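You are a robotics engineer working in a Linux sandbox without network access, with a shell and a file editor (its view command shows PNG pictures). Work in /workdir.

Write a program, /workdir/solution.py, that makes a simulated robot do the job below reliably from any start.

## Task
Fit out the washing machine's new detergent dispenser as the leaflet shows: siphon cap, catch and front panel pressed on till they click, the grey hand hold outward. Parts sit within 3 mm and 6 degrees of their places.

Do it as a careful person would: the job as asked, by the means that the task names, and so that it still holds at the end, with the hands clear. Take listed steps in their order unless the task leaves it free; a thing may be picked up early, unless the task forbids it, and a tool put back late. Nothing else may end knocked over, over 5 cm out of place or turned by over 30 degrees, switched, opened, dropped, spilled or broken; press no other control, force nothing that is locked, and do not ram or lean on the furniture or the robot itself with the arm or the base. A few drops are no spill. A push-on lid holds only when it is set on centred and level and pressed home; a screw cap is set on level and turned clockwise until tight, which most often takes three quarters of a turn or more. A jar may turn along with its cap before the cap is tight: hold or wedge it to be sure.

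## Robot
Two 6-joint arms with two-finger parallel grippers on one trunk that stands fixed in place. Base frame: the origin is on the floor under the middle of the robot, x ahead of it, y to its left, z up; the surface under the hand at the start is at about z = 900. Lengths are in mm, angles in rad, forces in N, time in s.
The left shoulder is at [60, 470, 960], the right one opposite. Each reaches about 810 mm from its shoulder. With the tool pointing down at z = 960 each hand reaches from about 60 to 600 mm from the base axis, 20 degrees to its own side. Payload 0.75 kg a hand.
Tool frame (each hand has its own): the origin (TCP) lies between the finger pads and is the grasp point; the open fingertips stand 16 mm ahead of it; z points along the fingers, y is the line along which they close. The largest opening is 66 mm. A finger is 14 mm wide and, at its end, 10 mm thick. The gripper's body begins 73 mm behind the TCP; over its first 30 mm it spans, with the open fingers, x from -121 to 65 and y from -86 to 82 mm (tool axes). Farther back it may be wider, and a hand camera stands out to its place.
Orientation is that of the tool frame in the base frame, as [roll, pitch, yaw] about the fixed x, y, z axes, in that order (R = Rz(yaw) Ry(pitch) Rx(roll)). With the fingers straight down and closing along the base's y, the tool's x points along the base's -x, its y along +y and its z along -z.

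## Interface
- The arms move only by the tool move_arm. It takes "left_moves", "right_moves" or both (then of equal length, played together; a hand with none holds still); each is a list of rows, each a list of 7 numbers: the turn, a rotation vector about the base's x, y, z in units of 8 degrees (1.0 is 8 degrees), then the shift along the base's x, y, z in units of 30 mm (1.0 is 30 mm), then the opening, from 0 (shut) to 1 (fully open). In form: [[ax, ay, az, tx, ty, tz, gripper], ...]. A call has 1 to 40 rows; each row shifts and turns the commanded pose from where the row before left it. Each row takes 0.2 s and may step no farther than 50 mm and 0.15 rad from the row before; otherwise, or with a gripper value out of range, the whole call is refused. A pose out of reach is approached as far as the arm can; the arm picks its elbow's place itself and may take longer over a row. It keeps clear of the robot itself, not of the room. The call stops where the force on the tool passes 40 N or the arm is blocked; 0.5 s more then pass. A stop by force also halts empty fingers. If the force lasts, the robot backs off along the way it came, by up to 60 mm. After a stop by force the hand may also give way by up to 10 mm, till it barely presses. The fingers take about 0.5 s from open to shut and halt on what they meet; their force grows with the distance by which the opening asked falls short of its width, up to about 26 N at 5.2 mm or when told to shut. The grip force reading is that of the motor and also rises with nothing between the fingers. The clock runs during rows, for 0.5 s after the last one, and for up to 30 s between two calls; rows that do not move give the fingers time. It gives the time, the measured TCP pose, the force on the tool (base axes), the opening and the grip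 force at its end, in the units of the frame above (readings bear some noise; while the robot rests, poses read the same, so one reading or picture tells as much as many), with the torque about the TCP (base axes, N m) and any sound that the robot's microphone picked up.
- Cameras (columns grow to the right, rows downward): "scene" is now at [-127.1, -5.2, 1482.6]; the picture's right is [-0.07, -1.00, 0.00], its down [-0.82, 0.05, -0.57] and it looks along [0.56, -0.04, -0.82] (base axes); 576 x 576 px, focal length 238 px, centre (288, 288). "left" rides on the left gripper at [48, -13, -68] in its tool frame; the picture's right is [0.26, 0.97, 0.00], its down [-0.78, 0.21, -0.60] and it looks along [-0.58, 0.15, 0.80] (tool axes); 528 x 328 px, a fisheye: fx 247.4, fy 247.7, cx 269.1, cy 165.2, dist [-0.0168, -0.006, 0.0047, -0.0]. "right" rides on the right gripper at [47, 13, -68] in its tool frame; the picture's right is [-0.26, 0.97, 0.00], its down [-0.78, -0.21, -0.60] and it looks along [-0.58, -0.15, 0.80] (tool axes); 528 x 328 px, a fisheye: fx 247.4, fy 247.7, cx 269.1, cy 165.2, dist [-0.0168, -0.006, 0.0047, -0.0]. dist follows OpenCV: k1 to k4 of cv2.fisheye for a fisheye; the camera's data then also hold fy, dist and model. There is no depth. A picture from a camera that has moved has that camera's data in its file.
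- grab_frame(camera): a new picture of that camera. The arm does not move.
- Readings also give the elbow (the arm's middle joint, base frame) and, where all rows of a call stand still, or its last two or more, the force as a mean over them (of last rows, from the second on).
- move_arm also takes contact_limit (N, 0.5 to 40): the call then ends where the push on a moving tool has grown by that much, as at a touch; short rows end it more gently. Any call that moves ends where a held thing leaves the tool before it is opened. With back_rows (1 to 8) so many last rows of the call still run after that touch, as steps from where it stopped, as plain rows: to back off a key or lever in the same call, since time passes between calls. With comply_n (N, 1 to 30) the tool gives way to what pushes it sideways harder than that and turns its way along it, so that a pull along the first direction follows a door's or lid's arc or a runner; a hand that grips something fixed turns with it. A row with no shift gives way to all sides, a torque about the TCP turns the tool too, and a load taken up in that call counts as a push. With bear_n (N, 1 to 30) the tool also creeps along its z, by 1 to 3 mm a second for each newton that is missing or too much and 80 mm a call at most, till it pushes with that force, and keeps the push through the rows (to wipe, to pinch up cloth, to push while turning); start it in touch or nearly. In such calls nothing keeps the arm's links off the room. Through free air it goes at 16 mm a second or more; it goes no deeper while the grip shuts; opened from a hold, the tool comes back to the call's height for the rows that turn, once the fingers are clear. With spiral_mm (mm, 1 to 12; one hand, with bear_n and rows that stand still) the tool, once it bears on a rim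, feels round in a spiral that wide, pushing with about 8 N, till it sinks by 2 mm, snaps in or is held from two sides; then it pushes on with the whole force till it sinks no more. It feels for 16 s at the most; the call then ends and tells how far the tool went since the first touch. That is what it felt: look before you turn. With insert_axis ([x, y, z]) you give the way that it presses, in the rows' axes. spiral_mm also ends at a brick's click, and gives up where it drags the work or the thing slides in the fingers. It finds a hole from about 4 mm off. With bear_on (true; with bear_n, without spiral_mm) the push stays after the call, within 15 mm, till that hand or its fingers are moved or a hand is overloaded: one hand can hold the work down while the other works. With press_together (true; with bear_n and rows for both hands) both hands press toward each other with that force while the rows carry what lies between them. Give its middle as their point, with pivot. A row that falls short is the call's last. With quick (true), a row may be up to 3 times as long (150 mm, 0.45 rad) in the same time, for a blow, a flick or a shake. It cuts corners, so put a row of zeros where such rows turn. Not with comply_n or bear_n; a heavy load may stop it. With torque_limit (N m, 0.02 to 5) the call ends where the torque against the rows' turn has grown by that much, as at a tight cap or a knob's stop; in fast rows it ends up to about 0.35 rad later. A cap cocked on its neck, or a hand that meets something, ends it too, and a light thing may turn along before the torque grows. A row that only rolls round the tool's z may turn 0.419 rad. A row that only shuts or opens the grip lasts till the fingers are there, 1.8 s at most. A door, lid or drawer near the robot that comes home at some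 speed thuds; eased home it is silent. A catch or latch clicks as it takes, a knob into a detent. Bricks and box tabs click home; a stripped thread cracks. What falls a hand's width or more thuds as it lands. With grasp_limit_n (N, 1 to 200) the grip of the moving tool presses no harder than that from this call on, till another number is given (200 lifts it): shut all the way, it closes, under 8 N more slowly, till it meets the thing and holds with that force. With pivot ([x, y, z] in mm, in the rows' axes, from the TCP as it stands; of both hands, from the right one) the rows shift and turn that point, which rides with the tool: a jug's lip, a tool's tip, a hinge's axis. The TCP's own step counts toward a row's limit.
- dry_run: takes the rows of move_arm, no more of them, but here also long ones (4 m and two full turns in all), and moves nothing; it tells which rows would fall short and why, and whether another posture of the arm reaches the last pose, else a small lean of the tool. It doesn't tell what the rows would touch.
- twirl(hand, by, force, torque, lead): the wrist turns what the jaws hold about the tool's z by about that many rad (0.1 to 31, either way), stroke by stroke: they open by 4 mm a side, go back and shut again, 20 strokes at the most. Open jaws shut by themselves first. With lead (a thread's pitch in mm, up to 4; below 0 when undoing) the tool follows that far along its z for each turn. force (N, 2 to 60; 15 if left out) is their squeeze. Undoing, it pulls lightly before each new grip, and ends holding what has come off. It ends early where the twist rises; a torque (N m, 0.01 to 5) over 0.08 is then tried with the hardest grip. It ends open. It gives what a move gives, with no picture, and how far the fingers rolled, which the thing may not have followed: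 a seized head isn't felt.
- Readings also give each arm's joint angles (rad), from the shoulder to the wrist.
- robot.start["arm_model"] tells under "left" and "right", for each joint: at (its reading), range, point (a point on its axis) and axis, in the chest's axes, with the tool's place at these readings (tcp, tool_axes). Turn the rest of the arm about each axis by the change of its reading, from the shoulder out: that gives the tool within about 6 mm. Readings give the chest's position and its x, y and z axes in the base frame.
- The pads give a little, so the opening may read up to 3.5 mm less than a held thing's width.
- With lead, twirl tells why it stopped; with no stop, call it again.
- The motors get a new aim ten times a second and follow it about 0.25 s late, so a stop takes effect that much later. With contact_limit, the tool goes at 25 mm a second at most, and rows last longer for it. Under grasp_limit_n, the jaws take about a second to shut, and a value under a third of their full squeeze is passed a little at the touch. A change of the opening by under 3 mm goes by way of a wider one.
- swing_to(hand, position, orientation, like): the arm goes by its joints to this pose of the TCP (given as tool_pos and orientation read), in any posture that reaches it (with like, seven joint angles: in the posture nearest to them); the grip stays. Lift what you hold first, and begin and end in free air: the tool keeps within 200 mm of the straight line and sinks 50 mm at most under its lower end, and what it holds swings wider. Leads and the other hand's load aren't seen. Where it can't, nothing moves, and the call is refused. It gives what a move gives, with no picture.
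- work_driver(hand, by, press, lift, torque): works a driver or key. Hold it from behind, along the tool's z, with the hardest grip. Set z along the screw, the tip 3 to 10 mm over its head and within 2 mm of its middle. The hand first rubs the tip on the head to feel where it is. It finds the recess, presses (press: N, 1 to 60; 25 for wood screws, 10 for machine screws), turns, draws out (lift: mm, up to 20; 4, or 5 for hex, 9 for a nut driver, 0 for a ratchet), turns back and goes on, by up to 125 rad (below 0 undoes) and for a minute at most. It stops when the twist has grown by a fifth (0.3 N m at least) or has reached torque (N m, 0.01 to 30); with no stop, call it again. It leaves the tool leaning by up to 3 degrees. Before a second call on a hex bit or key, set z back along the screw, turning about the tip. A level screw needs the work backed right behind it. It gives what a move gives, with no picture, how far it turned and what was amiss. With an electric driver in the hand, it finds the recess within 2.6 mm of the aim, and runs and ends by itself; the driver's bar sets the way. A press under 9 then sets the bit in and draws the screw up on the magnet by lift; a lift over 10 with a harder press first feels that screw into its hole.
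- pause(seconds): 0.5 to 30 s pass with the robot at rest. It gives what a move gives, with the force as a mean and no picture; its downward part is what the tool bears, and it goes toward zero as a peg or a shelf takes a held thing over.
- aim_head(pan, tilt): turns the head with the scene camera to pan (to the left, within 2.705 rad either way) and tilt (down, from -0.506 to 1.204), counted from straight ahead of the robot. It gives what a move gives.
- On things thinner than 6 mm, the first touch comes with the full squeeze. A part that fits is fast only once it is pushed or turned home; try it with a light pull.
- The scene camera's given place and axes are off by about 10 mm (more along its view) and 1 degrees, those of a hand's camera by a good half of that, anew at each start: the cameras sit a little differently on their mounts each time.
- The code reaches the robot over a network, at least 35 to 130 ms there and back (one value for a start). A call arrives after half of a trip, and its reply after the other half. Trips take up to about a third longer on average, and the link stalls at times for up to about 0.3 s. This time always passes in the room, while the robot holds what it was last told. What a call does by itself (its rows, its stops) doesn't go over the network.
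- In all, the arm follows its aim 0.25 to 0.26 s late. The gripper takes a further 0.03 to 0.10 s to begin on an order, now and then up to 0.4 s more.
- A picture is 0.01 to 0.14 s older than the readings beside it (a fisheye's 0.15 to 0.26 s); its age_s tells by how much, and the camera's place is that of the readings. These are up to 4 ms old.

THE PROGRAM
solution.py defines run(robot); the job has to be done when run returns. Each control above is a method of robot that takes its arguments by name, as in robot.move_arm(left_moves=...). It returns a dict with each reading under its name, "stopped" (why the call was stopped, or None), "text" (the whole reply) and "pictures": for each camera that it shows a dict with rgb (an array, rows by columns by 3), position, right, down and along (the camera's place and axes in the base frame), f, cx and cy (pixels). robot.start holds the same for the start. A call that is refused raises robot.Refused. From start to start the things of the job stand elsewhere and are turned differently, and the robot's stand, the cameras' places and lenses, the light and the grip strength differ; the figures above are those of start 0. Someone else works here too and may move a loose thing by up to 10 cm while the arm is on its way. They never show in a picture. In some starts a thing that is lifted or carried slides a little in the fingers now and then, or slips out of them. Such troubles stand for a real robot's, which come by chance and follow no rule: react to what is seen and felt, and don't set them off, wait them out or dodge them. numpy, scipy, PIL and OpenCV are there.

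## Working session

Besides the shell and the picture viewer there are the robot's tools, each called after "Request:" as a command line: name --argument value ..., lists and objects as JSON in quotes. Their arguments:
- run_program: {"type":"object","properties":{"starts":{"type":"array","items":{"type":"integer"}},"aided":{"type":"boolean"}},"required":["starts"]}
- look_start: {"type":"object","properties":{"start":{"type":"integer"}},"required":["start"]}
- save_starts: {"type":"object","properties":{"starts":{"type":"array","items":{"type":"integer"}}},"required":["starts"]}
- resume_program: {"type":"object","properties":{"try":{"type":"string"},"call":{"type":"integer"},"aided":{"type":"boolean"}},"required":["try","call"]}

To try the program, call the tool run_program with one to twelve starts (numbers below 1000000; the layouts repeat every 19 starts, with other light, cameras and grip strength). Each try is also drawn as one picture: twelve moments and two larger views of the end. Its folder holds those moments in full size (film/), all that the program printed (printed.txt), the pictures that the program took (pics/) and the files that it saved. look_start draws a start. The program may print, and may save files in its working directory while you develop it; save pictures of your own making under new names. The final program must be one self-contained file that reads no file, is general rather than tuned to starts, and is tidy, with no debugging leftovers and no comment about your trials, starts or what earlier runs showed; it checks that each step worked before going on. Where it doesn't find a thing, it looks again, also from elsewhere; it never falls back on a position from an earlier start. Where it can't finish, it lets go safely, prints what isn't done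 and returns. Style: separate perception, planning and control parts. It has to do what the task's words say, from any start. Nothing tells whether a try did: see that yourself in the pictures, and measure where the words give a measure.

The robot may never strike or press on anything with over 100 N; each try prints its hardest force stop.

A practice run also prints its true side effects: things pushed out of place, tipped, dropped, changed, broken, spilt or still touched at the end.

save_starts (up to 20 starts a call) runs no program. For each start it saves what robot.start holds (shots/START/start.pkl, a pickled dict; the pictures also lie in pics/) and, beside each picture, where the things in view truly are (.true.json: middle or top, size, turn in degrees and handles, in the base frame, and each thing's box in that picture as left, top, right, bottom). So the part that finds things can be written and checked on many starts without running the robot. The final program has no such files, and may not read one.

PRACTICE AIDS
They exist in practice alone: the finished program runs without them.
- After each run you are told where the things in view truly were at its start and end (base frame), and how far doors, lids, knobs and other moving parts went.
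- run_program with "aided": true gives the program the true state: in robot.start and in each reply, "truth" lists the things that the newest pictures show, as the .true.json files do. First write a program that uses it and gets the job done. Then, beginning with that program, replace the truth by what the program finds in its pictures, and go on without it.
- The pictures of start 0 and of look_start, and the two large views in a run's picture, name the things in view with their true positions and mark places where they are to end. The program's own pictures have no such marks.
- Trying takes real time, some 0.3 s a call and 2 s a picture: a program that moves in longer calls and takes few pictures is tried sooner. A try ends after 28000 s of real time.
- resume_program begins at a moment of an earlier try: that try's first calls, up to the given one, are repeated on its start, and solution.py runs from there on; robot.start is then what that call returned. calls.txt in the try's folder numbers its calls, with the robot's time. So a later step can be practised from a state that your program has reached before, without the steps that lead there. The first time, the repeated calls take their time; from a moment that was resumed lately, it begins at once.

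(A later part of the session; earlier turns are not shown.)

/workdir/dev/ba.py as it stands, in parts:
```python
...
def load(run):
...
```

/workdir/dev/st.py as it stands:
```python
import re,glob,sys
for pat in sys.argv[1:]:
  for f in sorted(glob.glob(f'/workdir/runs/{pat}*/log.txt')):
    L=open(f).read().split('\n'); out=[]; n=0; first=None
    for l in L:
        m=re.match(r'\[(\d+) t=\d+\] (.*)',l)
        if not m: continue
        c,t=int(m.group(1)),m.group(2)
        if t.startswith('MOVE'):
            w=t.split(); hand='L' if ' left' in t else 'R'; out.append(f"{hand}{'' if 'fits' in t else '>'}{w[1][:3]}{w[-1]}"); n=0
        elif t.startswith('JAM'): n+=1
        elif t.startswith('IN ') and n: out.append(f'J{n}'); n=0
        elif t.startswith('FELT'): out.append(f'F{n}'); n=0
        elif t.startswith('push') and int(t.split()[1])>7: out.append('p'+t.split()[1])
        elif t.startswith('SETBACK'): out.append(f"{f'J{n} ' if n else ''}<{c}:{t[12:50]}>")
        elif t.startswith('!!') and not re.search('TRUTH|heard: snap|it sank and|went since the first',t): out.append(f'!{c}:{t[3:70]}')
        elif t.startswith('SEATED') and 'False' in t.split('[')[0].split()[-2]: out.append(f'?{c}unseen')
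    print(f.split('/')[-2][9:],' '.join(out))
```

```bash
cd /workdir; python3 dev/st.py 029 | cut -c1-900; sed -n 1,75p runs/029_start59/log.txt | cut -c1-170
```

```text
54 R>sip24 R>fro36 L>dis12 Rfla36 F1 Rsip12 <104:siphon cap is not where it was> Rsip12 <129:hand did not get to the siphon cap> Rsip12 <152:hand did not get to the siphon cap> Rsip12 <175:hand did not get to the siphon cap> Rsip12 <198:hand did not get to the siphon cap> Rsip12 <221:hand did not get to the siphon cap> Rsip12 <244:hand did not get to the siphon cap> Rsip12 !263:['stopped in row 4 (right hand): the force on the tool passed its l <265:right hand was stopped> Rsip12 <283:dispenser is not where it was> Rsip12 p11 Rcov24 Rcat12 F1 R>fro12 R>fro12 R>fro12 R>fro12 R>fro12 R>fro12 R>fro12 R>fro12 R>fro12 <561:front panel is not where it was> R>fro12 <564:front panel has slipped out> R>fro12 R>fro12 R>fro12 R>fro12 R>fro12 <665:front panel has slipped out> R>fro0 R>fro0 R>fro0 R>fro0 R>fro0 R>fro0 R>fro0 R>fro0 R>fro0 R>fro0 R>fro0 R>fro0 <933:front panel has slipped out> R>fro0 
55 R>fro12 R>dis36 Rfla12 F1 Rsip12 <94:hand did not get to the siphon cap> Rsip12 <117:hand did not get to the siphon cap> Rsip12 <140:hand did not get to the siphon cap> Rsip12 <163:hand did not get to the siphon cap> Rsip12 <186:hand did not get to the siphon cap> Rsip12 <209:hand did not get to the siphon cap> Rsip12 <232:hand did not get to the siphon cap> Rsip12 <255:hand did not get to the siphon cap> Rsip12 <270:hand did not get to the siphon cap> Rsip12 <293:hand did not get to the siphon cap> Rsip12 <316:hand did not get to the siphon cap> Rsip24 <339:hand did not get to the siphon cap> Rsip12 <362:hand did not get to the siphon cap> Rsip24 <385:hand did not get to the siphon cap> Rsip12 <408:hand did not get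 to the siphon cap> Rsip24 <431:hand did not get to the siphon cap> Rsip12 <454:hand did not get to the siphon cap> Rsip12 <477:hand did not get to the siphon cap> Rsip12 <
56 R>fro24 R>sip12 R>cat0 R>fro0 L>dis36 Rfla12 Rsip0 F1 Rcov12 Rcat0 F1 Rfro24 F1
57 R>fro0 !24:['stopped in row 16 (right hand): the held thing left the tool; the <25:front panel has slipped out> L>dis12 Rfla12 <61:dispenser is not where it was> Rfla12 Rsip0 F1 Rcov24 <123:cover is not where it was> Rcov12 F1 Rcat12 F1 R>dis12 Rfro48 F1
58 R>cov12 R>fro0 L>dis24 Rfla0 Rsip0 Rcov12 Rcat0 Rfro24 F1
59 R>cov24 R>fro0 L>dis12 <60:dispenser is not where it was> R>dis48 Rfla24 F1 <127:hand did not get to the flap> <151:hand did not get to the flap> <175:hand did not get to the flap> Rsip24 <198:hand did not get to the siphon cap> Rsip24 <219:hand did not get to the siphon cap> Rsip24 <240:hand did not get to the siphon cap> Rsip24 <261:hand did not get to the siphon cap> Rsip12 <282:hand did not get to the siphon cap> Rsip12 <303:hand did not get to the siphon cap> Rsip12 <324:hand did not get to the siphon cap> Rsip24 <345:hand did not get to the siphon cap> Rsip12 <366:hand did not get to the siphon cap> Rsip12 <387:hand did not get to the siphon cap> Rsip12 <408:hand did not get to the siphon cap> Rsip12 <429:hand did not get to the siphon cap> Rsip24 <450:hand did not get to the siphon cap> Rsip24 <471:hand did not get to the siphon cap> Rsip12 <492:hand did not get to the siphon c
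60 R>sip0 L>fro24 L>dis12 Rfla12 F1 p11 ?99unseen <99:flap is not in its seat> Rfla12 <109:flap is not where it was> Lfla48 <140:flap is not where it was> Lfla48 <171:flap is not where it was> Lfla48 <177:flap is not where it was> Lfla48 <206:flap is not where it was> Lfla48 <211:flap is not where it was> Lfla48 <242:flap is not where it was> Lfla48 <248:flap is not where it was> Rfla12 <281:flap is not where it was> Rfla0 <316:flap is not where it was> Rfla12 <349:flap is not where it was>
61 R>cov12 R>fro0 R>dis36 Rfla0 Rsip0 Rcov12 Rcat0 F1 Rfro24 F1
[4 t=12] see s dispe ok q=0.92 s=1 n=307 d=844 err [9. -10.1 0. -1.5]
[4 t=12] see s front ok q=0.87 s=0 n=67 d=801 err [-2.2 -5.2 -0.2 -1.4]
[4 t=12] see s cover ok q=0.86 s=0 n=39 d=848 err [1.5 -8.8 -0.2 -0.7]
[4 t=12] see s catch ok q=0.78 s=1 n=19 d=821 err [-2.1 -6.1 0.2 5.3]
[4 t=12] see s sipho ok q=0.84 s=0 n=21 d=831 err [-1.6 -6.8 0.1 0. ]
[4 t=12] see s flap ok q=0.77 s=1 n=20 d=879 err [-4.9 -5.1 0. -1.4]
[6 t=30] see l dispe ok q=0.93 s=4 n=710 d=196 err [7.5 12.3 0. 1.6]
[8 t=41] see r front ok q=0.88 s=3 n=225 d=210 err [5.1 2.8 -0.1 3.9]
[8 t=41] see r catch ok q=0.81 s=0 n=27 d=238 err [17.3 -0.5 0.2 5.1]
[8 t=41] see r sipho ok q=0.81 s=1 n=73 d=228 err [11.5 3.5 0.2 0. ]
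[10 t=53] see r front ok q=0.90 s=7 n=164 d=208 err [8.2 -2.1 -0.2 0.9]
[10 t=53] see r cover ok q=0.86 s=0 n=131 d=235 err [6.5 -0.8 -0.2 1.5]
[10 t=53] see r catch ok q=0.78 s=0 n=53 d=283 err [11.4 -2.1 0.2 1.4]
[10 t=53] see r sipho ok q=0.80 s=1 n=69 d=243 err [9.6 -0.7 0.3 0. ]
[12 t=59] see r catch ok q=0.87 s=8 n=61 d=205 err [7.9 -1.6 0. 0.2]
[12 t=59] see r sipho ok q=0.83 s=1 n=50 d=216 err [7.2 -0.7 0.4 0. ]
[12 t=59] see r flap ok q=0.89 s=0 n=81 d=226 err [8.4 -1. -0. 0.6]
[12 t=59] see s dispe ok q=0.93 s=7 n=241 d=847 err [1.2 -3.9 0. -0.8]
[12 t=59] see s front ok q=0.87 s=3 n=66 d=809 err [5.2 -1.4 -0.2 0.1]
[12 t=59] see s cover ok q=0.85 s=0 n=39 d=853 err [4.6 -1.5 -0.2 0.8]
[12 t=59] see s catch ok q=0.77 s=1 n=19 d=828 err [5.5 -2.2 -0. 0.1]
[12 t=59] see s sipho ok q=0.83 s=0 n=21 d=836 err [5. -1.1 0.4 0. ]
[12 t=59] see s flap ok q=0.77 s=0 n=20 d=887 err [5.5 -1.4 -0. 0.5]
[12 t=59] MOVE cover right  [518. -270.] 30 lean 24
[16 t=76] see r cover ok q=0.89 s=3 n=186 d=157 err [4.6 -1.6 -0.2 0.8]
[18 t=78] see r cover ok q=0.86 s=0 n=173 d=118 err [4.6 -1.6 -0.1 0.8]
[21 t=81] see r cover ok q=0.79 s=2 n=143 d=89 err [4.4 -1.9 -0.1 0.8]
[22 t=83] closed 9.1 21.2
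[24 t=85] see r cover ok q=0.84 s=5 n=119 d=90 err [3.8 -1.5 0.3 0.6]
[26 t=91] see r cover ok q=0.90 s=2 n=115 d=94 err [6. -3.5 -0.2 0.2] step [-0.7 -4.9 2.8 -3.1 0.6 0.4]
[32 t=100] see r cover ok q=0.91 s=0 n=161 d=117 err [5.4 -4.1 -0.1 0.4]
[32 t=100] MOVE front panel right  [343. -420.] 30 lean 0
[35 t=109] see r front ok q=0.87 s=2 n=147 d=204 err [4.6 -2.2 -0.2 0. ]
[37 t=111] see r front ok q=0.87 s=0 n=142 d=157 err [4.6 -2.2 -0.2 0. ]
[41 t=115] see r front ok q=0.82 s=1 n=142 d=129 err [4.7 -2. -0.2 0. ]
[42 t=117] closed 25.3 20.5
[44 t=119] see r front ok q=0.81 s=1 n=142 d=129 err [3.1 -2.3 -0.3 -0.1]
[46 t=129] see r front ok q=0.79 s=21 n=148 d=133 err [4.4 -5.6 1.8 0.4] step [1.1 -3.9 2.4 1. 0.5 0.9]
[52 t=138] see r front ok q=0.90 s=1 n=171 d=167 err [4.3 -6. -0.2 0.7]
[52 t=138] MOVE dispenser left  [368. -90.] 90 lean 12
[56 t=150] see l dispe ok q=0.92 s=2 n=498 d=197 err [2.8 -2. 0. -0.3]
[58 t=151] !! TRUTH white detergent dispenser moved [-64. 12. 0.] 11 to [397. 176. 925.]
[58 t=151] see l dispe NO q=0.20 s=6 n=537 d=182 err [66.8 -14. 0. -11.3]
[60 t=154] SETBACK the dispenser is not where it was
[62 t=156] see l dispe ok q=0.88 s=14 n=378 d=212 err [4. -2.9 0. 0.3] step [-26.2 -19.7 -16. -0.5 -14.2 18. ]
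[62 t=156] MOVE dispenser right  [393. -90.] 105 lean 48
[66 t=175] see r dispe ok q=0.90 s=4 n=604 d=194 err [5.3 -1. 0.1 0.4]
[68 t=177] see r dispe ok q=0.88 s=1 n=556 d=178 err [5.3 -0.8 0.1 0.3]
[71 t=180] see r dispe ok q=0.82 s=1 n=475 d=163 err [5.4 -0.6 0.1 0.3]
[72 t=182] closed 2.5 21.0
[78 t=197] see r dispe ok q=0.91 s=1 n=451 d=184 err [3.6 -0.5 0. -0.1]
[78 t=197] MOVE flap right fits [33. -40.3] 0 lean 24
[81 t=204] see r flap ok q=0.89 s=3 n=56 d=187 err [4.5 -2.5 -0.1 0.3]
[83 t=205] see r flap ok q=0.86 s=2 n=82 d=144 err [4.7 -2.5 -0.1 0.2]
[86 t=208] see r flap ok q=0.84 s=1 n=84 d=118 err [4.8 -2.5 -0.1 0.2]
[87 t=210] closed 9.3 21.0
[89 t=213] see r flap ok q=0.86 s=0 n=116 d=117 err [3.8 -2.1 -0. -0.5]
[91 t=217] see r flap ok q=0.81 s=0 n=115 d=117 err [5.3 -2.4 -0.2 0. ] rel [1.6 -2.5 -0.2 0.4]
[91 t=217] see r dispe ok q=0.95 s=1 n=219 d=179 err [4.3 -0.4 0. -0.5]
[94 t=219] see r flap ok q=0.82 s=0 n=115 d=117 err [5.1 -1.5 -0.2 -0.5] rel [0.8 -1.1 -0.2 0. ]
[94 t=219] see r dispe ok q=0.95 s=0 n=224 d=165 err [4.3 -0.5 0. -0.5]
[98 t=223] see r flap ok q=0.84 s=0 n=116 d=117 err [5.3 -0.9 -0.2 -0.1] rel [1. -0.4 -0.2 0.4]
[98 t=223] see r dispe ok q=0.93 s=0 n=231 d=157 err [4.3 -0.5 0. -0.5]
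[98 t=223] aligned [0.3 -0.3 47.4 -0.7 -0.4 0.4] F [-0.4 -0.4 -8.1] 9.2
[99 t=225] JAM flap [-0.1 -0.3 38.2 -0.1 0.4 0.6] F [2.4 3.6 7.1] 9.2
[100 t=245] !! ['the right tool went since the first touch: [0.4, 0.2, -1.0]']
[100 t=245] FELT flap [0.7 -3. -2.2 -1.6 0.5 1.6] F [5.8 1.7 12.1] 9.2
[101 t=247] down [7.8 -9.2 -4.2 -3.9 -1.2 1.2] F [5.4 7.9 29.6] 9.4
[105 t=252] !! TRUTH white detergent dispenser moved [2. 11. 0.] 2 to [391. -84. 925.]
[105 t=252] see r dispe ok q=0.71 s=4 n=104 d=89 err [2.2 -9.8 0.1 -0.5]
[105 t=252] see r flap ok q=0.72 s=14 n=64 d=98 err [3. -2.6 -1.1 -1.3] rel [0.2 5. -1.2 -1. ] step [7.9 -1.4 3.8 -1.3 -1.2 -1.5]
[105 t=252] SEATED flap True False [4.8 -3.1 -1.3 -0.7 2.1 -1. ] F [5. 5.5 -1.7] 20.6
[107 t=254] !! TRUTH white detergent dispenser moved [-7. 6. 0.] 2 to [384. -78. 925.]
[107 t=254] see r flap ok q=0.82 s=23 n=66 d=169 err [9. -5.4 -1.3 -1.2] rel [-0. 6.8 -1.4 0.4] step [8.2 -4.3 -3.6 -0.2 2.6 -0.2]
[109 t=256] see r flap ok q=0.68 s=5 n=65 d=107 err [8.6 -4.8 -1.5 -0.4] rel [-0. 6.9 -1.6 1.1]
```

```bash
cd /workdir && grep -vE "see s" runs/029_start60/log.txt | sed -n '/MOVE flap right fits/,$p' | head -60 | cut -c1-190
```

```text
[65 t=150] MOVE flap right fits [33. -40.3] -180 lean 12
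[69 t=166] see r flap ok q=0.77 s=6 n=94 d=210 err [2.9 -1. 0. 0.2]
[71 t=168] see r flap ok q=0.78 s=2 n=107 d=178 err [3.1 -0.6 0. 0.1]
[74 t=171] see r flap ok q=0.72 s=2 n=113 d=149 err [3.2 -0.4 0. 0. ]
[75 t=172] closed 8.7 28.0
[77 t=175] see r flap ok q=0.72 s=1 n=89 d=149 err [2.9 -1.3 0.5 1.8]
[79 t=179] see r flap ok q=0.71 s=1 n=89 d=148 err [2.3 -0.7 1.2 0. ] rel [1. -0.1 1.2 -0.9]
[79 t=179] see r dispe ok q=0.93 s=3 n=462 d=223 err [2.5 -0.1 0.1 0.8]
[81 t=182] see r flap ok q=0.74 s=1 n=89 d=148 err [1.2 -0.1 -1. 0.6] rel [-1.3 -0. -1.1 -0.2]
[81 t=182] see r dispe ok q=0.93 s=0 n=428 d=207 err [2.4 -0.1 0.1 0.8]
[84 t=185] see r flap ok q=0.72 s=1 n=89 d=148 err [1.2 0.1 -1.1 0.9] rel [-1.2 0.2 -1.2 0.1]
[84 t=185] see r dispe ok q=0.92 s=0 n=420 d=200 err [2.5 -0. 0.1 0.8]
[86 t=186] see r flap ok q=0.71 s=1 n=89 d=148 err [1.2 0.7 -1.3 0.7] rel [-1.3 0.8 -1.4 -0.1]
[86 t=186] see r dispe ok q=0.91 s=0 n=419 d=200 err [2.5 0. 0.1 0.8]
[86 t=186] aligned [1. -0. 45.4 -0.5 0.7 -0.1] F [11.1 21. 4.8] 8.7
[87 t=189] JAM flap [0.6 -0.8 39.9 -0.6 0.3 -0.1] F [-5.2 -7.2 3.9] 8.7
[88 t=198] !! ['the right tool went since the first touch: [-5.6, -2.1, -5.1]', 'stopped in row 3 (right hand): it sank and bears again, or is held from two sides; the commanded pose is now 
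[88 t=198] FELT flap [3.9 -5.6 34.7 -0.4 -0.1 -0. ] F [2.5 4.3 3.2] 8.7
[89 t=201] down [4.6 -11.1 21.5 0.6 2.3 0.7] F [1.5 11.4 24.5] 8.7
[90 t=202] push 7 [11.3 -12.4 20.5 0.7 2. 0.9] F [9.6 18.2 17.4] 8.7
[91 t=204] push 11 [18.1 -15. 19.2 0.3 1.6 0.9] F [9.9 18.3 24.3] 8.8
[95 t=210] !! TRUTH white detergent dispenser moved [-8. -24. 0.] 2 to [384. -54. 925.]
[95 t=210] see r dispe ok q=0.55 s=13 n=519 d=218 err [6.6 17.4 0.1 0.5] step [9.8 0.7 -0.8 0.1 0.8 -1.5]
[95 t=210] see r flap NO q=0.55 s=28 n=86 d=202 err [11. 19. -25. 0.5] rel [4.4 1.6 -25.1 0. ] step [9.4 -7.3 -3.5 -6.6 -5.6 -6. ]
[97 t=212] see r dispe ok q=0.58 s=0 n=503 d=216 err [6.8 18. 0.1 0.5]
[97 t=212] see r flap NO q=0.20 s=16 n=57 d=213 err [11.2 19.6 -25. 0.5] rel [4.4 1.6 -25.1 0. ] step [-8. 3.3 -1. 3.6 5.6 0.2]
[99 t=215] see r dispe ok q=0.71 s=25 n=610 d=264 err [4.6 13.7 0.1 0.2] step [9.7 -8.1 -0.8 1.7 0.9 0.5]
[99 t=215] see r flap NO q=0.44 s=1 n=30 d=258 err [8.9 15.5 -24.9 0.2] rel [4.3 1.9 -25. 0. ]
[99 t=215] SEATED flap False False [0. -0. 0. -0. -0. 0.] F [1.2 1.9 -7.8] 19.9
[99 t=215] SETBACK the flap is not in its seat
[103 t=226] see r dispe ok q=0.66 s=2 n=521 d=260 err [4.6 14. 0.1 0.2]
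[103 t=226] see r catch ok q=0.77 s=1 n=48 d=200 err [4.1 0.1 0. 0.8]
[103 t=226] see r sipho ok q=0.77 s=2 n=87 d=204 err [4. -0.1 0.2 0. ]
[105 t=229] see r dispe ok q=0.64 s=3 n=572 d=256 err [5. 13.1 0.1 0.5]
[105 t=229] see r catch ok q=0.79 s=3 n=49 d=256 err [4.2 0.1 -0.1 0.7]
[105 t=229] see r sipho ok q=0.78 s=1 n=64 d=264 err [3.7 -0.2 0.2 0. ]
[105 t=229] see r flap ok q=0.57 s=1 n=71 d=243 err [6. -0.9 -23. -0.5]
[105 t=229] MOVE flap right fits [33. -40.3] 180 lean 12
[108 t=240] see r flap NO q=0.48 s=7 n=84 d=205 err [6. -0.9 -23. -0.5]
[109 t=241] SETBACK the flap is not where it was
[111 t=243] see r sipho ok q=0.83 s=1 n=53 d=304 err [4. 0. 0.2 0. ]
[113 t=247] see r dispe NO q=0.91 s=37 n=515 d=256 err [5.3 12.2 0.1 0.4] step [-6.1 9.8 3.4 -0.4 -0.2 0.3]
[113 t=247] see r dispe ok q=0.92 s=1 n=510 d=255 err [3.8 0.2 0. 0.2]
[115 t=252] see r dispe ok q=0.91 s=0 n=513 d=260 err [4. 0.4 0. 0.1]
[121 t=267] see r dispe ok q=0.93 s=0 n=599 d=260 err [3.9 0.4 0. 0.1]
[127 t=282] see r sipho ok q=0.83 s=1 n=41 d=272 err [3.9 0.1 0.2 0. ]
[129 t=284] see r dispe ok q=0.94 s=0 n=597 d=258 err [3.8 -0.1 0. 0.1]
[135 t=293] see l flap ok q=0.57 s=0 n=46 d=338 err [303.3 307.5 -23. 11.9]
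[135 t=293] MOVE flap left fits [33. -40.3] -180 lean 48
[139 t=306] !! TRUTH floor spray bottle moved [26. -7. 5.] 0 to [666. 203. 1008.]
[139 t=306] !! TRUTH floor spray bottle trigger moved [53. -14. 5.] 0 to [685. 233. 1119.]
[139 t=306] !! TRUTH floor spray bottle head moved [33. -9. 5.] 0 to [672. 208. 1041.]
[139 t=306] see l flap NO q=0.36 s=11 n=87 d=215 err [303.3 307.5 -23. 11.9] step [-10. -8.7 -0.3 3. -2.1 -13.3]
[140 t=308] SETBACK the flap is not where it was
[142 t=314] !! TRUTH floor spray bottle trigger moved [-46. 22. -5.] 0 to [639. 255. 1114.]
[142 t=314] !! TRUTH floor spray bottle head moved [-34. 16. -5.] -14 to [638. 224. 1036.]
[142 t=314] !! TRUTH floor spray bottle moved [-28. 14. -5.] -14 to [638. 217. 1003.]
[142 t=314] !! TRUTH mug moved [20. -130. 0.] 20 to [890. 270. 947.]
[144 t=316] !! TRUTH mug moved [20. -130. 0.] 20 to [890. 270. 947.]
[146 t=318] !! TRUTH mug moved [20. -130. 0.] 20 to [890. 270. 947.]
```

```bash
cd /workdir && grep -vE "see s" runs/029_start54/log.txt | sed -n '/MOVE catch right fits/,$p' | grep -vE "see r front ok" | head -60 | cut -c1-260; grep -E "^\[(1[5-9]|2[0-9]) " runs/029_start57/log.txt | cut -c1-300
```

```text
[340 t=522] MOVE catch right fits [88. 53.5] -180 lean 12
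[343 t=533] see r catch ok q=0.79 s=3 n=75 d=170 err [1.6 2.5 0.1 0.8]
[345 t=534] see r catch ok q=0.76 s=6 n=78 d=129 err [2. 2.6 -0. 1. ]
[349 t=538] see r catch ok q=0.57 s=3 n=79 d=97 err [1.6 2.5 0. 0.7]
[350 t=540] closed 16.2 33.6
[352 t=542] see r catch ok q=0.71 s=1 n=51 d=97 err [1.2 1.8 -1.6 0.1] rel [-1.5 -0.7 -1.7 -0.3] step [-0.2 0.3 1.6 1.4 -0.2 0.6]
[355 t=552] see r catch ok q=0.73 s=2 n=60 d=96 err [1.6 3.2 -0.3 0.2] rel [-1. 0.7 -0.5 -0.3]
[355 t=552] see r dispe ok q=0.93 s=1 n=192 d=204 err [2.3 2.7 0.2 0.4]
[357 t=554] see r catch ok q=0.70 s=2 n=61 d=96 err [2. 3.1 -0.7 -0.5] rel [-0.2 0.4 -0.8 -0.9]
[357 t=554] see r dispe ok q=0.93 s=0 n=165 d=181 err [2.3 2.7 0.2 0.4]
[359 t=556] see r catch ok q=0.71 s=2 n=61 d=96 err [2.4 2.4 -0.5 0.1] rel [0.2 -0.3 -0.6 -0.2]
[359 t=556] see r dispe ok q=0.92 s=0 n=154 d=173 err [2.3 2.7 0.2 0.4]
[362 t=558] see r catch ok q=0.72 s=2 n=61 d=96 err [2.5 2.3 -0.6 -0.7] rel [0.2 -0.4 -0.8 -1.1]
[362 t=558] see r dispe ok q=0.91 s=0 n=152 d=173 err [2.3 2.7 0.2 0.4]
[364 t=560] see r catch ok q=0.73 s=2 n=61 d=96 err [2.4 2.5 -0.7 0.3] rel [0.1 -0.2 -0.9 -0.1]
[364 t=560] see r dispe ok q=0.92 s=0 n=152 d=173 err [2.3 2.7 0.2 0.4]
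[366 t=562] see r catch ok q=0.73 s=2 n=61 d=96 err [2.3 2.4 -0.6 0.3] rel [-0.1 -0.3 -0.8 -0.1]
[366 t=562] see r dispe ok q=0.92 s=0 n=152 d=173 err [2.3 2.7 0.2 0.4]
[367 t=563] aligned [0.4 0.2 14.6 -0.5 0.4 -0.2] F [6.8 8.3 -4.2] 16.2
[368 t=565] JAM catch [0.4 -0.5 7.7 0.1 0.1 -0.1] F [-4.9 -6.6 4.7] 16.2
[369 t=569] !! ['the right tool went since the first touch: [0.1, -0.5, -9.0]', 'heard: snap', 'stopped in row 3 (right hand): it sank and bears again, or is held from two sides; the commanded pose is now the measured one']
[369 t=569] FELT catch [-0. -0.7 -1.2 -0.1 0.2 -0. ] F [0.8 3.9 2.6] 16.2
[373 t=573] see r dispe ok q=0.92 s=1 n=189 d=184 err [2.2 3.3 0.2 0.4]
[373 t=573] see r catch ok q=0.83 s=1 n=47 d=126 err [2.3 2.9 -0.4 -0.7] rel [0.1 -0.4 -0.5 -1.1]
[373 t=573] SEATED catch True True [-0.6 -0. -0.7 0.1 1.9 -0.1] F [0.9 -0.4 -9.2] 27.1
[373 t=573] MOVE front panel right  [558. -360.] 150 lean 12
[384 t=594] closed 25.1 33.2
[394 t=606] MOVE front panel right  [558. -360.] 150 lean 12
[407 t=621] closed 25.3 33.6
[417 t=633] MOVE front panel right  [558. -360.] 150 lean 12
[427 t=645] closed 25.3 32.7
[438 t=658] MOVE front panel right  [558. -360.] 150 lean 12
[448 t=670] closed 25.3 33.0
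[460 t=685] MOVE front panel right  [558. -360.] 150 lean 12
[470 t=696] closed 25.0 32.9
[481 t=709] MOVE front panel right  [558. -360.] 150 lean 12
[492 t=722] closed 25.4 33.1
[503 t=735] MOVE front panel right  [558. -360.] 150 lean 12
[513 t=747] closed 25.0 32.6
[524 t=760] MOVE front panel right  [558. -360.] 150 lean 12
[535 t=773] closed 25.3 32.8
[548 t=788] MOVE front panel right  [558. -360.] 150 lean 12
[558 t=800] closed 25.1 32.3
[560 t=803] see r front NO q=0.23 s=12 n=74 d=130 err [1.8 2.4 25.7 -0.3] step [1.5 1.5 -0. -1.7 -0.9 0.5]
[561 t=805] SETBACK the front panel is not where it was
[561 t=805] MOVE front panel right  [533. -390.] 150 lean 12
[564 t=810] SETBACK the front panel has slipped out
[566 t=814] !! TRUTH dispenser front panel moved [-27. -30. -2.] 3 to [535. -392. 934.]
[568 t=820] MOVE front panel right  [533. -390.] 150 lean 12
[577 t=834] closed 25.2 32.8
[587 t=847] MOVE front panel right  [533. -390.] 150 lean 12
[596 t=857] closed 25.2 33.3
[607 t=870] MOVE front panel right  [533. -390.] 150 lean 12
[618 t=883] closed 25.1 33.4
[629 t=896] MOVE front panel right  [533. -390.] 150 lean 12
[640 t=908] closed 24.8 33.0
[651 t=921] MOVE front panel right  [533. -390.] 150 lean 12
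[661 t=932] closed 25.1 33.5
[665 t=937] SETBACK the front panel has slipped out
[667 t=941] !! TRUTH dispenser front panel moved [-5. 1. -7.] 7 to [528. -389. 934.]
[16 t=72] see r front ok q=0.81 s=0 n=128 d=173 err [1.5 -10.2 -0.1 -1.4]
[20 t=76] see r front ok q=0.75 s=1 n=124 d=143 err [1.6 -10.1 -0.1 -1.4]
[21 t=77] closed 25.1 32.5
[23 t=80] see r front ok q=0.79 s=2 n=84 d=143 err [1.2 -9.3 -0.2 -0.8]
[24 t=85] !! ['stopped in row 16 (right hand): the held thing left the tool; the commanded pose is now the measured one']
[25 t=86] SETBACK the front panel has slipped out
[27 t=90] !! TRUTH dispenser front panel moved [72. -89. -28.] 70 to [415. -210. 934.]
[27 t=90] see s front ok q=0.92 s=0 n=62 d=815 err [18.8 15.5 -0.2 1.4]
[29 t=98] see r front ok q=0.83 s=2 n=162 d=213 err [-0.6 -8.9 -0.2 -1.5]
[29 t=98] see r cover ok q=0.86 s=2 n=142 d=240 err [-0.9 -12.5 -0.1 -1.2]
[29 t=98] see r sipho ok q=0.74 s=1 n=65 d=254 err [0.9 -12.4 0.2 0. ]
[29 t=98] see s front NO q=0.33 s=1 n=51 d=812 err [-0.9 -11.1 -0.2 -1.5]
[29 t=98] MOVE dispenser left  [378. -30.] -90 lean 12
```

```bash
cd /workdir && cat src/c_things.py src/h_task.py
```

```text
# =============================================================================
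# Geometry: the things of the job
# =============================================================================
@dataclass(frozen=True, eq=False)
class Kind:
    """What is known of a thing beforehand. Its frame stands on the middle of its foot."""
    name: str
    colour: str
    shape: Shape
    holds: tuple = ()  # places for the pads: x, y, z and the way they close, in degrees from x
    width: float = 0.0  # between the pads
    turns: tuple = (0, 180)  # turns about its z, in degrees, that leave it the same
    seat: tuple = None  # its place in the dispenser's frame
    entry: float = 0.0  # how far over its seat it first meets the dispenser
    clicks: bool = False
    rest: float = 0.0  # how far over the counter it waits

    def __repr__(self):
        return self.name


def _dispenser_shape():
    boxes = [(-92, 118, -70, 70, 0.8, 4, 0), (-118, -91, -50, 50, 0.8, 6, 0)]
    boxes += [(x, x + 3.2, -70, 70, 1, 46, 0.5) for x in (-92, 114.8)]
    boxes += [(-92, 118, y, y + 3.2, 1, 46, 0.5) for y in (-70, -14, 36.9, 66.8)]
    # Guide ribs for the flap, end ribs and ledges for the cover.
    boxes += [(x, x + 3, y, y + 7, 2, 44.8, 0) for x in (27.8, 35.1) for y in (-68.3, -19.4)]
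    boxes += [(x, x + 2.5, y, y + 5, 2, 44.8, 0) for x in (-75.5, 9.2) for y in (-12, 33)]
    boxes += [(-74, 10, y, y + 4.8, 2, 34, 0) for y in (-12, 33.2)]
    # Block and post for the catch, tongue for the panel.
    boxes += [(77, 99, 39, 69, 2, 40, 0), (82, 94, 49.5, 57.5, 30, 51, 1.3),
              (-111, -105, -30, 30, 2, 35.5, 1.1)]
    return Shape(boxes, [(81, 13.4, 5.1, 2, 40.5, 1.7), (81, 13.4, 9.5, 2, 10, 0)], spacing=2.5)


DISPENSER = Kind(
    "dispenser", "white", _dispenser_shape(), turns=(0,), width=3,
    holds=(*((x, -68.5, 38, 90) for x in (-55, -15, 60, 98)), (60, -12.5, 38, 90), (98, -12.5, 38, 90),
           *((x, 68.5, 38, 90) for x in (-55, -5, 45)), (-90.5, -40, 38, 0), (116.5, -40, 38, 0)))
FLAP = Kind(
    "flap", "blue", Shape([(-1.6, 1.6, -25.8, 25.8, 0, 40.2, 0.3), (-4.9, 4.9, -13.7, 13.7, 39.7, 60, 1.6)]),
    holds=((0, 0, 50, 0),), width=10, seat=(33, -40.3, 4), entry=42, rest=6)
CAP = Kind(
    "siphon cap", "blue", Shape(cylinders=[(0, 0, 9.6, 0, 52.3, 3)]),
    holds=((0, 0, 41, 0),), width=18.7, turns=tuple(range(0, 360, 30)),
    seat=(81, 13.5, 10), entry=30.5, clicks=True)
COVER = Kind(
    "cover", "purple", Shape([(-40.2, 40.2, -23.3, 23.3, 0, 4.3, 0.3), (-15.2, 15.2, -5, 5, 1, 27.7, 1.5)]),
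    holds=((0, 0, 17, 90),), width=10, seat=(-32, 13.4, 34), entry=12)
CATCH = Kind(
    "catch", "green", Shape([(-10, 10, -8.3, 8.3, 0, 18.3, 0.3), (-17, 17, -8.2, 8.2, 18, 22.4, 1)]),
    holds=((0, 0, 16, 90),), width=17, seat=(88, 53.5, 40), entry=11, clicks=True)
PANEL = Kind(
    "front panel", "white", Shape([(-9.5, 9.5, -80, 80, 0, 67.7, 0.7), (-16.5, -8, -49, 49, 44, 60, 2.5)],
                                  spacing=2.5),
    holds=((-3.5, 0, 53, 0),), width=26, turns=(0,), seat=(-108, 0, 6), entry=29.5, clicks=True)
STAND = Kind(
    "flap stand", "white", Shape([(-22, 22, -35, 35, 0, 6, 0.5), (2, 5, -29, 29, 1, 22, 0.3),
                                  (-5, -2, -29, 29, 1, 22, 0.3)]))
PARTS = (FLAP, CAP, COVER, CATCH, PANEL)  # in the leaflet's order
KINDS = (DISPENSER, PANEL, COVER, CATCH, CAP, FLAP)  # the plainest to see first


# =============================================================================
# Planning: grips and moves
# =============================================================================
# The dispenser stands where only one hand reaches it, and most parts where only the other
# does. So it is drawn along the counter to a bench: a place where the parts can be fitted.
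# Parts that are in the way, or that can't be taken as they must be held, are set down
# elsewhere first. Costs are counted in such extra moves.
LEANS = np.array([0, 12, -12, 24, -24, 36, -36, 48, -48]) * DEG
HOVER = 32.0  # a hand comes straight down from this far over a grip
SLACK, RELEASE = 20.0, 10.0  # how much wider than a thing the fingers open, before and after
TOUCH_MARGIN, DRAG_MARGIN, ELBOW_ROOM = 5.0, 15.0, 40.0
DRAG_ERROR, MOST_DRAGS = 6.0, 8
UNREACHED = 6.0


@dataclass
class Move:
    """A hand takes a thing and brings it to a goal."""
    kind: Kind
    hand: str
    grip: np.ndarray  # the tool's pose in the thing's frame
    goal: np.ndarray  # the thing's pose on the counter, or in the dispenser's frame if it fits
    fits: bool = False


@functools.cache
def grips_on(kind):
    """Tool poses in a thing's frame, by grip and by its like turns, and a cost for each grip."""
    tools, costs = [], []
    flips = (0,) if 180 in kind.turns else (0, 180)
    for (*point, closing), flip, lean in itertools.product(kind.holds, flips, LEANS):
        rotation = about(Z, (closing - 90 + flip) * DEG) @ about(Y, lean) @ DOWN
        tools.append(pose(rotation=about(Z, np.array(kind.turns) * DEG))
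                     @ pose(point - rotation @ PAD, rotation))
        costs.append(0.3 * lean ** 2 + (kind is DISPENSER) * 0.002 * np.hypot(*point[:2]))
    return np.array(tools), np.array(costs)[:, None]


def strain(hand, tools, rise=HOVER):
    """The cost of working at tool poses and rise over them: high with the arm stretched."""
    joints = joints_for(hand, np.stack([tools, shifted(tools, rise * Z)]))
    room, elbow = room_in(joints).min(0), joints[..., 2].min(0)
    return np.where(room > 0.08, (0.62 / elbow) ** 5 + 0.01 / (room + 0.01), np.inf)


def grip_costs(kind, hand, places, rise=HOVER):
    """The cost of each grip and turn on a thing at each of some places."""
    tools, costs = grips_on(kind)
    total = np.full((len(places), *tools.shape[:2]), np.inf)
    near = length(places[:, :3, 3] - SHOULDER[hand]) < 700 + kind.shape.radius
    total[near] = costs + strain(hand, places[near, None, None] @ tools, rise)
    return total


@functools.cache
def seat_hindrance(kind):
    """Infinite for the grips and turns with which a part can't be left in its seat."""
    balls = carried(pose(kind.seat) @ grips_on(kind)[0], hand_balls(kind.width + RELEASE))
    gaps = [gaps_to(DISPENSER, pose(), balls), balls[..., 2] - balls[..., 3] - 10]
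    gaps += [gaps_to(part, pose(part.seat), balls) for part in PARTS[:PARTS.index(kind) + 1]]
    return np.where(np.min(gaps, axis=(0, -1)) > 2, 0, np.inf)


def places_on_counter(kind, edge, depth, ys, yaws):
    """A grid of places where a thing stands safely behind the counter's edge."""
    places = on_counter(*np.meshgrid(edge + np.arange(45, depth, 25), ys, np.array(yaws) * DEG))
    places = places.reshape(-1, 4, 4)
    return places[apply(places, kind.shape.corners)[..., 0].min(1) > edge + 12]


def slide(start, ends, count=13):
    """The poses on the way from a place on the counter to one or many others."""
    share = np.linspace(0, 1, count)
    x, y = (start[i, 3] + (ends[..., i, 3, None] - start[i, 3]) * share for i in (0, 1))
    return on_counter(x, y, yaw_of(start) + wrapped(yaw_of(ends) - yaw_of(start))[..., None] * share)


def floor_gap(kind, places, points):
    """How far the nearest of some points stays from a thing's footprint at each place."""
    local = apply(inverse(places), points)[..., :2]
    return length(local - np.clip(local, *kind.shape.bounds[:, :2])).min(-1)


def footprint(kind, places):
    """Points all round a thing's footprint at one place or many."""
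    low, high = kind.shape.bounds[:, :2]
    xs, ys = (np.linspace(a, b, 2 + int((b - a) / 25)) for a, b in zip(low, high))
    ring = [(x, y, 5) for x in xs for y in ys if x in xs[[0, -1]] or y in ys[[0, -1]]]
    return apply(places, ring)


class Planner:
    """Chooses the next move from where everything stands now."""

    def __init__(self, world, edge):
        self.world, self.edge = world, edge
        self.benches = places_on_counter(DISPENSER, edge, 200, range(-360, 300, 30), range(0, 360, 15))
        self.bench_seats = {}
        for kind, hand in itertools.product(PARTS, HANDS):
            astray = DRAG_ERROR * unit((self.benches[:, :3, 3] - SHOULDER[hand]) * (1, 1, 0))
            self.bench_seats[kind, hand] = self.seat_costs(
                kind, hand, shifted(self.benches, astray)).min(-1)
        self.spots, self.drags = {}, 0
        self.mishaps = {(kind, hand): np.zeros(grips_on(kind)[0].shape[:2])
                        for kind in KINDS for hand in HANDS}

    @staticmethod
    def seat_costs(kind, hand, benches):
        costs = grip_costs(kind, hand, benches @ pose(kind.seat), kind.entry + 15)
        return 2 * costs + seat_hindrance(kind)

    def next_move(self, counter, parts):
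        """A move toward fitting these parts in turn, or None if there is none."""
        self.parts = parts
        self.obstacles = {hand: Obstacles(self.world, counter, hand, other_arm=False)
                          for hand in HANDS}
        self.takes = {(kind, hand): self._take_costs(kind, hand)
                      for kind in (DISPENSER, *parts) for hand in HANDS}
        moves = (self._first_move(bench, drag) for bench, drag in self._best_benches())
        return next((move for move in itertools.islice(moves, 30) if move), None)

    def can_take(self, kind):
        return min(self.takes[kind, hand].min() for hand in HANDS) < np.inf

    def avoid(self, move):
        """Make a grip with which a move failed dearer, and a little that hand as well."""
        same = np.abs(grips_on(move.kind)[0] - move.grip).sum((-1, -2)) < 1e-6
        self.mishaps[move.kind, move.hand] += 0.05 + 0.2 * same

    # ---- Taking
    def _hindrance(self, kind, hand, tools, opening, without=()):
        """What other things cost a hand at these tool poses, and how near each comes."""
        balls = arm_balls(hand, joints_for(hand, tools), hand_balls(opening))
        gaps = self.obstacles[hand].gaps(balls)
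        gaps = {other: gap for other, gap in gaps.items() if other not in without}
        cost = 0
        for other, gap in gaps.items():
            if other is kind or other == "counter":
                cost += np.where(gap < 2, np.inf, 0)
            else:
                cost += np.where(gap < TOUCH_MARGIN, 1.5 if other in self.parts else np.inf,
                                 0.3 * ramp(-gap, -20, -TOUCH_MARGIN))
        return cost, gaps

    def _take_costs(self, kind, hand):
        """The cost of each grip and turn; a hand that holds something has only the one it has."""
        world, grips = self.world, grips_on(kind)[0]
        if world.things[kind].parent in HANDS or world.held_by(hand):
            apart = np.abs(grips @ world.local(kind) - np.eye(4))[..., :3, :3].sum((-1, -2))
            return np.where((apart == apart.min()) & (world.held_by(hand) is kind), 0, np.inf)
        place = world.place(kind)
        costs = grip_costs(kind, hand, place[None])[0] + self.mishaps[kind, hand]
        reached = np.isfinite(costs)
        costs[reached] += self._hindrance(kind, hand, place @ grips_on(kind)[0][reached],
                                          kind.width + SLACK)[0]
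        return costs

    def _unless_blocked(self, move, keep_free, bench, waiting):
        """The move itself, or one that clears away a part that the hand would touch."""
        kind, tool = move.kind, self.world.place(move.kind) @ move.grip
        gaps = self._hindrance(kind, move.hand, tool, kind.width + SLACK, (kind,))[1]
        blockers = [other for other in self.parts if gaps.get(other, np.inf) < TOUCH_MARGIN]
        if not blockers or self.world.held_by(move.hand):
            return move
        hand = carried(tool, hand_balls(kind.width + SLACK))[:, :3]
        keep_free = np.vstack([keep_free, hand[hand[:, 2] < COUNTER + 110]])
        return self._set_aside(blockers[0], keep_free, bench, (*waiting, kind))

    # ---- The bench
    def _outlook(self, kind, benches, seats):
        """What it will cost to fit a part at each bench, given the costs at its seat."""
        takes = {hand: self.takes[kind, hand].min(-1) for hand in HANDS}
        seat = apply(benches, kind.seat)
        options = [UNREACHED + length(seat - self.world.place(kind)[:3, 3]) / 200]
        for hand in HANDS:
            options.append((takes[hand] + seats[hand]).min(-1))
            if kind is not FLAP:
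                options += [1.2 + takes[hand].min() + seats[hand].min(-1),
                            2.5 + takes[OTHER[hand]].min() + seats[hand].min(-1)]
        return np.min(options, axis=0)

    def _best_benches(self):
        """Benches with the drag that leads there (None: it stands there), the cheapest first."""
        here = self.world.place(DISPENSER)
        stay = sum(self._outlook(kind, here[None], {
            hand: self.seat_costs(kind, hand, here[None]).min(-1) for hand in HANDS})[0]
            for kind in self.parts)
        costs = sum(self._outlook(kind, self.benches, {
            hand: self.bench_seats[kind, hand] for hand in HANDS}) for kind in self.parts)
        far = (length(self.benches[:, :3, 3] - here[:3, 3])
               + 150 * np.abs(wrapped(yaw_of(self.benches) - yaw_of(here))))
        worth = (far > 3 * DRAG_ERROR) & (self.drags < MOST_DRAGS)
        costs += np.where(worth, 0.8 + 0.3 * self.drags + 0.001 * far, np.inf)
        for kind, gap in self._swept(self.benches).items():
            costs += np.where(gap < 0, 1.1 if kind in self.parts else np.inf,
                              0.3 * ramp(-gap, -20, 0))
        checked = [(stay, here, None)]
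        for index in np.argsort(costs):
            while checked and checked[0][0] <= costs[index]:
                yield checked.pop(0)[1:]
            if costs[index] == np.inf:
                return
            cost, drag = self._drag(self.benches[index])
            if drag:
                checked.append((costs[index] + cost, drag.goal, drag))
                checked.sort(key=lambda option: option[0])

    def _swept(self, benches):
        """The room to spare between each obstacle and the dispenser on its way to benches."""
        obstacles, ways = self.obstacles["left"], slide(self.world.place(DISPENSER), benches)
        ring = footprint(DISPENSER, ways)
        gaps = {kind: floor_gap(DISPENSER, ways, footprint(kind, obstacles.things[kind]))
                for kind in (STAND, *self.parts) if self.world.things[kind].parent is None}
        gaps["clutter"] = obstacles.counter.distance(ring).min(-1)
        gaps["edge"] = ring[..., 0].min(-1) - self.edge + 25
        margins = np.linspace(0, 4 * DRAG_MARGIN, ways.shape[-3])
        return {obstacle: (gap - np.minimum(np.maximum(gap[..., :1] - 3, margins),
                                            DRAG_MARGIN))[..., 1:].min(-1)
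                for obstacle, gap in gaps.items()}

    def _drag(self, bench):
        """The cost of the best grip for drawing the dispenser to a bench, and that move."""
        best, grips = (np.inf, None), grips_on(DISPENSER)[0][:, 0]
        way = slide(self.world.place(DISPENSER), bench, 7)
        for hand in HANDS:
            costs = self.takes[DISPENSER, hand][:, 0].copy()
            usable = np.isfinite(costs)
            costs[usable] += strain(hand, bench @ grips[usable])
            for index in np.argsort(costs)[:6]:
                if costs[index] >= best[0]:
                    break
                tools = way @ grips[index]
                cost = costs[index] + strain(hand, tools[1:-1], 0).max() / 2 + self._hindrance(
                    None, hand, tools, DISPENSER.width + SLACK, (DISPENSER, *PARTS))[0].max()
                if cost < best[0] and np.abs(np.diff(joints_for(hand, tools)[:, 5])).max() < 2:
                    best = cost, Move(DISPENSER, hand, grips[index], bench)
        return best

    def _first_move(self, bench, drag):
        way = slide(self.world.place(DISPENSER), bench)
        keep_free = footprint(DISPENSER, way).reshape(-1, 3)
        if drag is None:
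            return self._toward_seat(self.parts[0], keep_free, bench)
        blockers = [kind for kind, gap in self._swept(bench).items() if gap < 0]
        if not blockers:
            return self._unless_blocked(drag, keep_free, bench, ())
        moves = (self._set_aside(kind, keep_free, bench) for kind in blockers)
        return next((move for move in moves if move), None)

    # ---- The parts
    def _toward_seat(self, kind, keep_free, bench):
        """Fit a part, or else set it down where it can be taken as its seat needs."""
        best, grips = (np.inf, None), grips_on(kind)[0]
        for hand in HANDS:
            seats, takes = self.seat_costs(kind, hand, bench[None])[0], self.takes[kind, hand]
            seats += self._hindrance(None, hand, bench @ pose(kind.seat) @ grips,
                                     kind.width + RELEASE, (DISPENSER, STAND, *PARTS))[0]
            costs = takes[:, :, None] + seats[:, None]
            grip, taken, left = np.unravel_index(costs.argmin(), costs.shape)
            if costs.min() < best[0]:
                goal = pose(kind.seat) @ grips[grip, left] @ inverse(grips[grip, taken])
                best = costs.min(), Move(kind, hand, grips[grip, taken], goal, fits=True)
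        if best[0] > 1.5:
            move = self._set_aside(kind, keep_free, bench, under=best[0] - 1.2)
            if move:
                return move
        return best[1] and self._unless_blocked(best[1], keep_free, bench, ())

    def _spots(self, kind):
        """Places to set a part down, and the cost of each hand's grips there."""
        if kind not in self.spots:
            spots = places_on_counter(kind, self.edge, 280, range(-780, 400, 30),
                                      range(0, 360 // len(kind.turns), 30))
            self.spots[kind] = spots, {hand: grip_costs(kind, hand, spots) for hand in HANDS}
        return self.spots[kind]

    def _set_aside(self, kind, keep_free, bench, waiting=(), under=np.inf):
        """A move of a part to a free place from which it is cheap to fit, or None."""
        if kind in waiting or kind is FLAP:  # the flap can't stand without its stand
            return None
        (spots, grip_cost), grips = self._spots(kind), grips_on(kind)[0]
        obstacles = self.obstacles["left"]
        later = np.min([(grip_cost[hand].min(-1)
                         + self.seat_costs(kind, hand, bench[None]).min(-1)).min(-1)
                        for hand in HANDS], axis=0)
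        taken = np.vstack([keep_free] + [footprint(other, place) for other, place
                                         in obstacles.things.items() if other is not kind])
        room = np.minimum(floor_gap(kind, spots, taken),
                          obstacles.counter.distance(footprint(kind, spots)).min(-1))
        room[floor_gap(DISPENSER, bench, spots[:, None, :3, 3]) < 1] = 0
        costs = np.minimum(later, UNREACHED) + np.where(room < 25, np.inf, ramp(-room, -ELBOW_ROOM, -25))
        costs += 0.001 * length(spots[:, :3, 3] - self.world.place(kind)[:3, 3])
        costs = np.array([costs[:, None] + self.takes[kind, hand].min(-1) + grip_cost[hand].min(-1)
                          for hand in HANDS])
        for index in np.argsort(costs, axis=None)[:200]:
            side, spot, grip = np.unravel_index(index, costs.shape)
            if not costs[side, spot, grip] < under:
                break
            hand = HANDS[side]
            tool = spots[spot] @ grips[grip, grip_cost[hand][spot, grip].argmin()]
            if self._hindrance(None, hand, tool, kind.width + SLACK, (kind,))[0] < 1:
                held = grips[grip, self.takes[kind, hand][grip].argmin()]
                move = Move(kind, hand, held, tool @ inverse(held))
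                return self._unless_blocked(move, keep_free, bench, waiting)
        return None
```

```bash
cd /workdir && cat > /tmp/q.py <<'E'
import pickle,numpy as np,sys
np.set_printoptions(suppress=True,precision=1,linewidth=200)
L=pickle.load(open(f'/workdir/runs/{sys.argv[1]}/log.pkl','rb'))
for rg in sys.argv[3:]:
  a,b=map(int,rg.split('-'))
  for i in range(a,b+1):
    n,k,r=L[i]
    if n=='move_arm':
        h='right' if 'right_moves' in k else 'left'
        rows=np.array(k[h+'_moves'])
        print(i,h[0],len(rows),'t',r['time_s'],rows[:,3:6].sum(0)*30,round(rows[-1,6],2),np.array(r[h+'_tool_pos']),np.array(r[h+'_contact_force']),r[h+'_opening'],r[h+'_gripper_force'],[l[:90] for l in r['text'].split('\n') if l.startswith(('heard','stopped'))])
    else: print(i,n,[(t['centre'],t.get('yaw'),t.get('tilt')) for t in r.get('truth',[]) if sys.argv[2] in t['name']])
  print()
E
cp /tmp/q.py dev/calls.py; python3 dev/calls.py 029_start54 panel 557-567 660-667 928-935; python3 dev/calls.py 029_start57 panel 20-27
```

```text
557 grab_frame [([561.0, -361.0, 934.0], 150.0, 0)]
558 r 3 t 800.4 [0. 0. 0.] 0.0 [ 557.9 -363.7  956.7] [-19.3  -3.5  -0.1] 25.1 32.3 []
559 r 9 t 803.3 [-0.3 -0.6 48.9] 0.0 [ 559.  -363.3  983.5] [ 4.7  0.6 -7.1] 17.0 32.8 []
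560 grab_frame [([562.0, -362.0, 936.0], 150.0, 3)]
561 r 4 t 805.2 [ 1.8  1.5 21.2] 0.0 [ 561.5 -362.9 1012. ] [ -8.5  -1.2 -10. ] 17.0 33.0 []
562 r 4 t 807.3 [-31.9 -33.7 -24.1] 0.0 [ 530.7 -395.4  988.1] [21.5  2.1  3. ] 6.4 0.0 []
563 r 3 t 808.7 [0. 0. 0.] 0.55 [ 530.7 -395.9  988.1] [14.9  1.5  0.3] 36.3 0.1 []
564 r 4 t 810.1 [ 0.7 -0.3 22.5] 0.55 [ 530.4 -395.9 1006.5] [-0.1  0.4 -8.8] 36.3 0.1 []
565 r 15 t 814.0 [-373.5 -118.    88.7] 0.55 [ 159.3 -514.1 1118.8] [ 5.6 -3.3  7. ] 36.3 0.1 []
566 grab_frame [([535.0, -392.0, 934.0], 153.0, 0)]
567 r 16 t 820.0 [333.1 182.  -93.8] 0.55 [ 486.3 -333.9 1020.6] [-18.1  -6.   -6. ] 36.3 0.0 []

660 grab_frame [([530.0, -390.0, 934.0], 149.0, 0)]
661 r 3 t 931.8 [0. 0. 0.] 0.0 [ 531.8 -388.2  960.7] [ 0.9 -0.1  7.1] 25.1 33.5 []
662 r 8 t 934.0 [ 1.5 -0.2 52.8] 0.0 [ 532.9 -387.3  988.8] [  0.9   0.8 -10.3] 17.0 32.8 []
663 grab_frame [([533.0, -390.0, 941.0], 149.0, 4)]
664 r 2 t 935.8 [ 1.1 -1.6 18.7] 0.0 [ 535.1 -388.5 1010.5] [-1.3  0.8 -8.2] 0.0 23.2 []
665 r 3 t 937.4 [0. 0. 0.] 0.55 [ 534.9 -389.5 1013.2] [ 9.8  1.9 -1.2] 35.7 0.0 []
666 r 15 t 941.2 [-376.5 -115.2   87.9] 0.55 [ 160.3 -504.4 1122.2] [ 8.8 -3.3  8.1] 35.7 0.0 []
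667 grab_frame [([528.0, -389.0, 934.0], 156.0, 0)]

928 r 2 t 1242.7 [ 0.1  2.2 -0.1] 0.7 [ 510.5 -392.2  960.4] [-18.1  -4.2  -4.1] 46.1 0.0 []
929 grab_frame [([507.0, -388.0, 934.0], 59.0, 0)]
930 r 3 t 1244.5 [0. 0. 0.] 0.0 [ 511.  -392.1  960.6] [-16.8  -3.5   0.4] 25.2 32.9 []
931 r 8 t 1246.7 [-2.3 -0.4 48.2] 0.0 [ 511.6 -391.8  989.7] [ 0.7 -0.3 -8.2] 0.0 25.9 []
932 r 3 t 1248.0 [0. 0. 0.] 0.55 [ 512.  -391.5  990.3] [ 2.6  0.3 -7.6] 35.9 0.0 []
933 r 3 t 1249.2 [ 1.1 -1.5 14.7] 0.55 [ 512.3 -392.  1010.8] [-6.6 -1.2 -9.2] 35.9 0.1 []
934 r 15 t 1253.1 [-348.7 -113.9   88.5] 0.55 [ 166.6 -507.6 1116.3] [ 8.7 -1.1  8. ] 35.9 0.1 []
935 grab_frame [([502.0, -386.0, 934.0], 59.0, 0)]

20 grab_frame [([343.0, -120.0, 934.0], -158.0, 0)]
21 r 3 t 77.2 [0. 0. 0.] 0.0 [ 341.5 -118.7  960.3] [ 8.4 12.8 15.2] 25.1 32.5 []
22 r 9 t 79.6 [ 0.3  0.6 51.2] 0.0 [ 341.1 -118.9  988.6] [ -0.6  -0.7 -11. ] 25.1 32.4 []
23 grab_frame [([343.0, -121.0, 962.0], -158.0, 1)]
24 r 28 t 84.6 [ 168.7 -286.3  -14.1] 0.0 [ 419.6 -233.6 1029.5] [-2.6 -3.1  1.7] 0.1 26.0 ['stopped in row 16 (right hand): the held thing left the tool; the commanded pose is now th']
25 r 3 t 86.0 [0. 0. 0.] 0.55 [ 419.3 -232.4 1029.8] [-3.7 -4.3  0.4] 36.2 0.0 []
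26 r 16 t 90.1 [-252.9 -269.1   94. ] 0.55 [ 170.8 -501.5 1128.7] [ 8.9 -0.5  8.9] 36.2 0.1 []
27 grab_frame [([415.0, -210.0, 934.0], -88.0, 0)]
```

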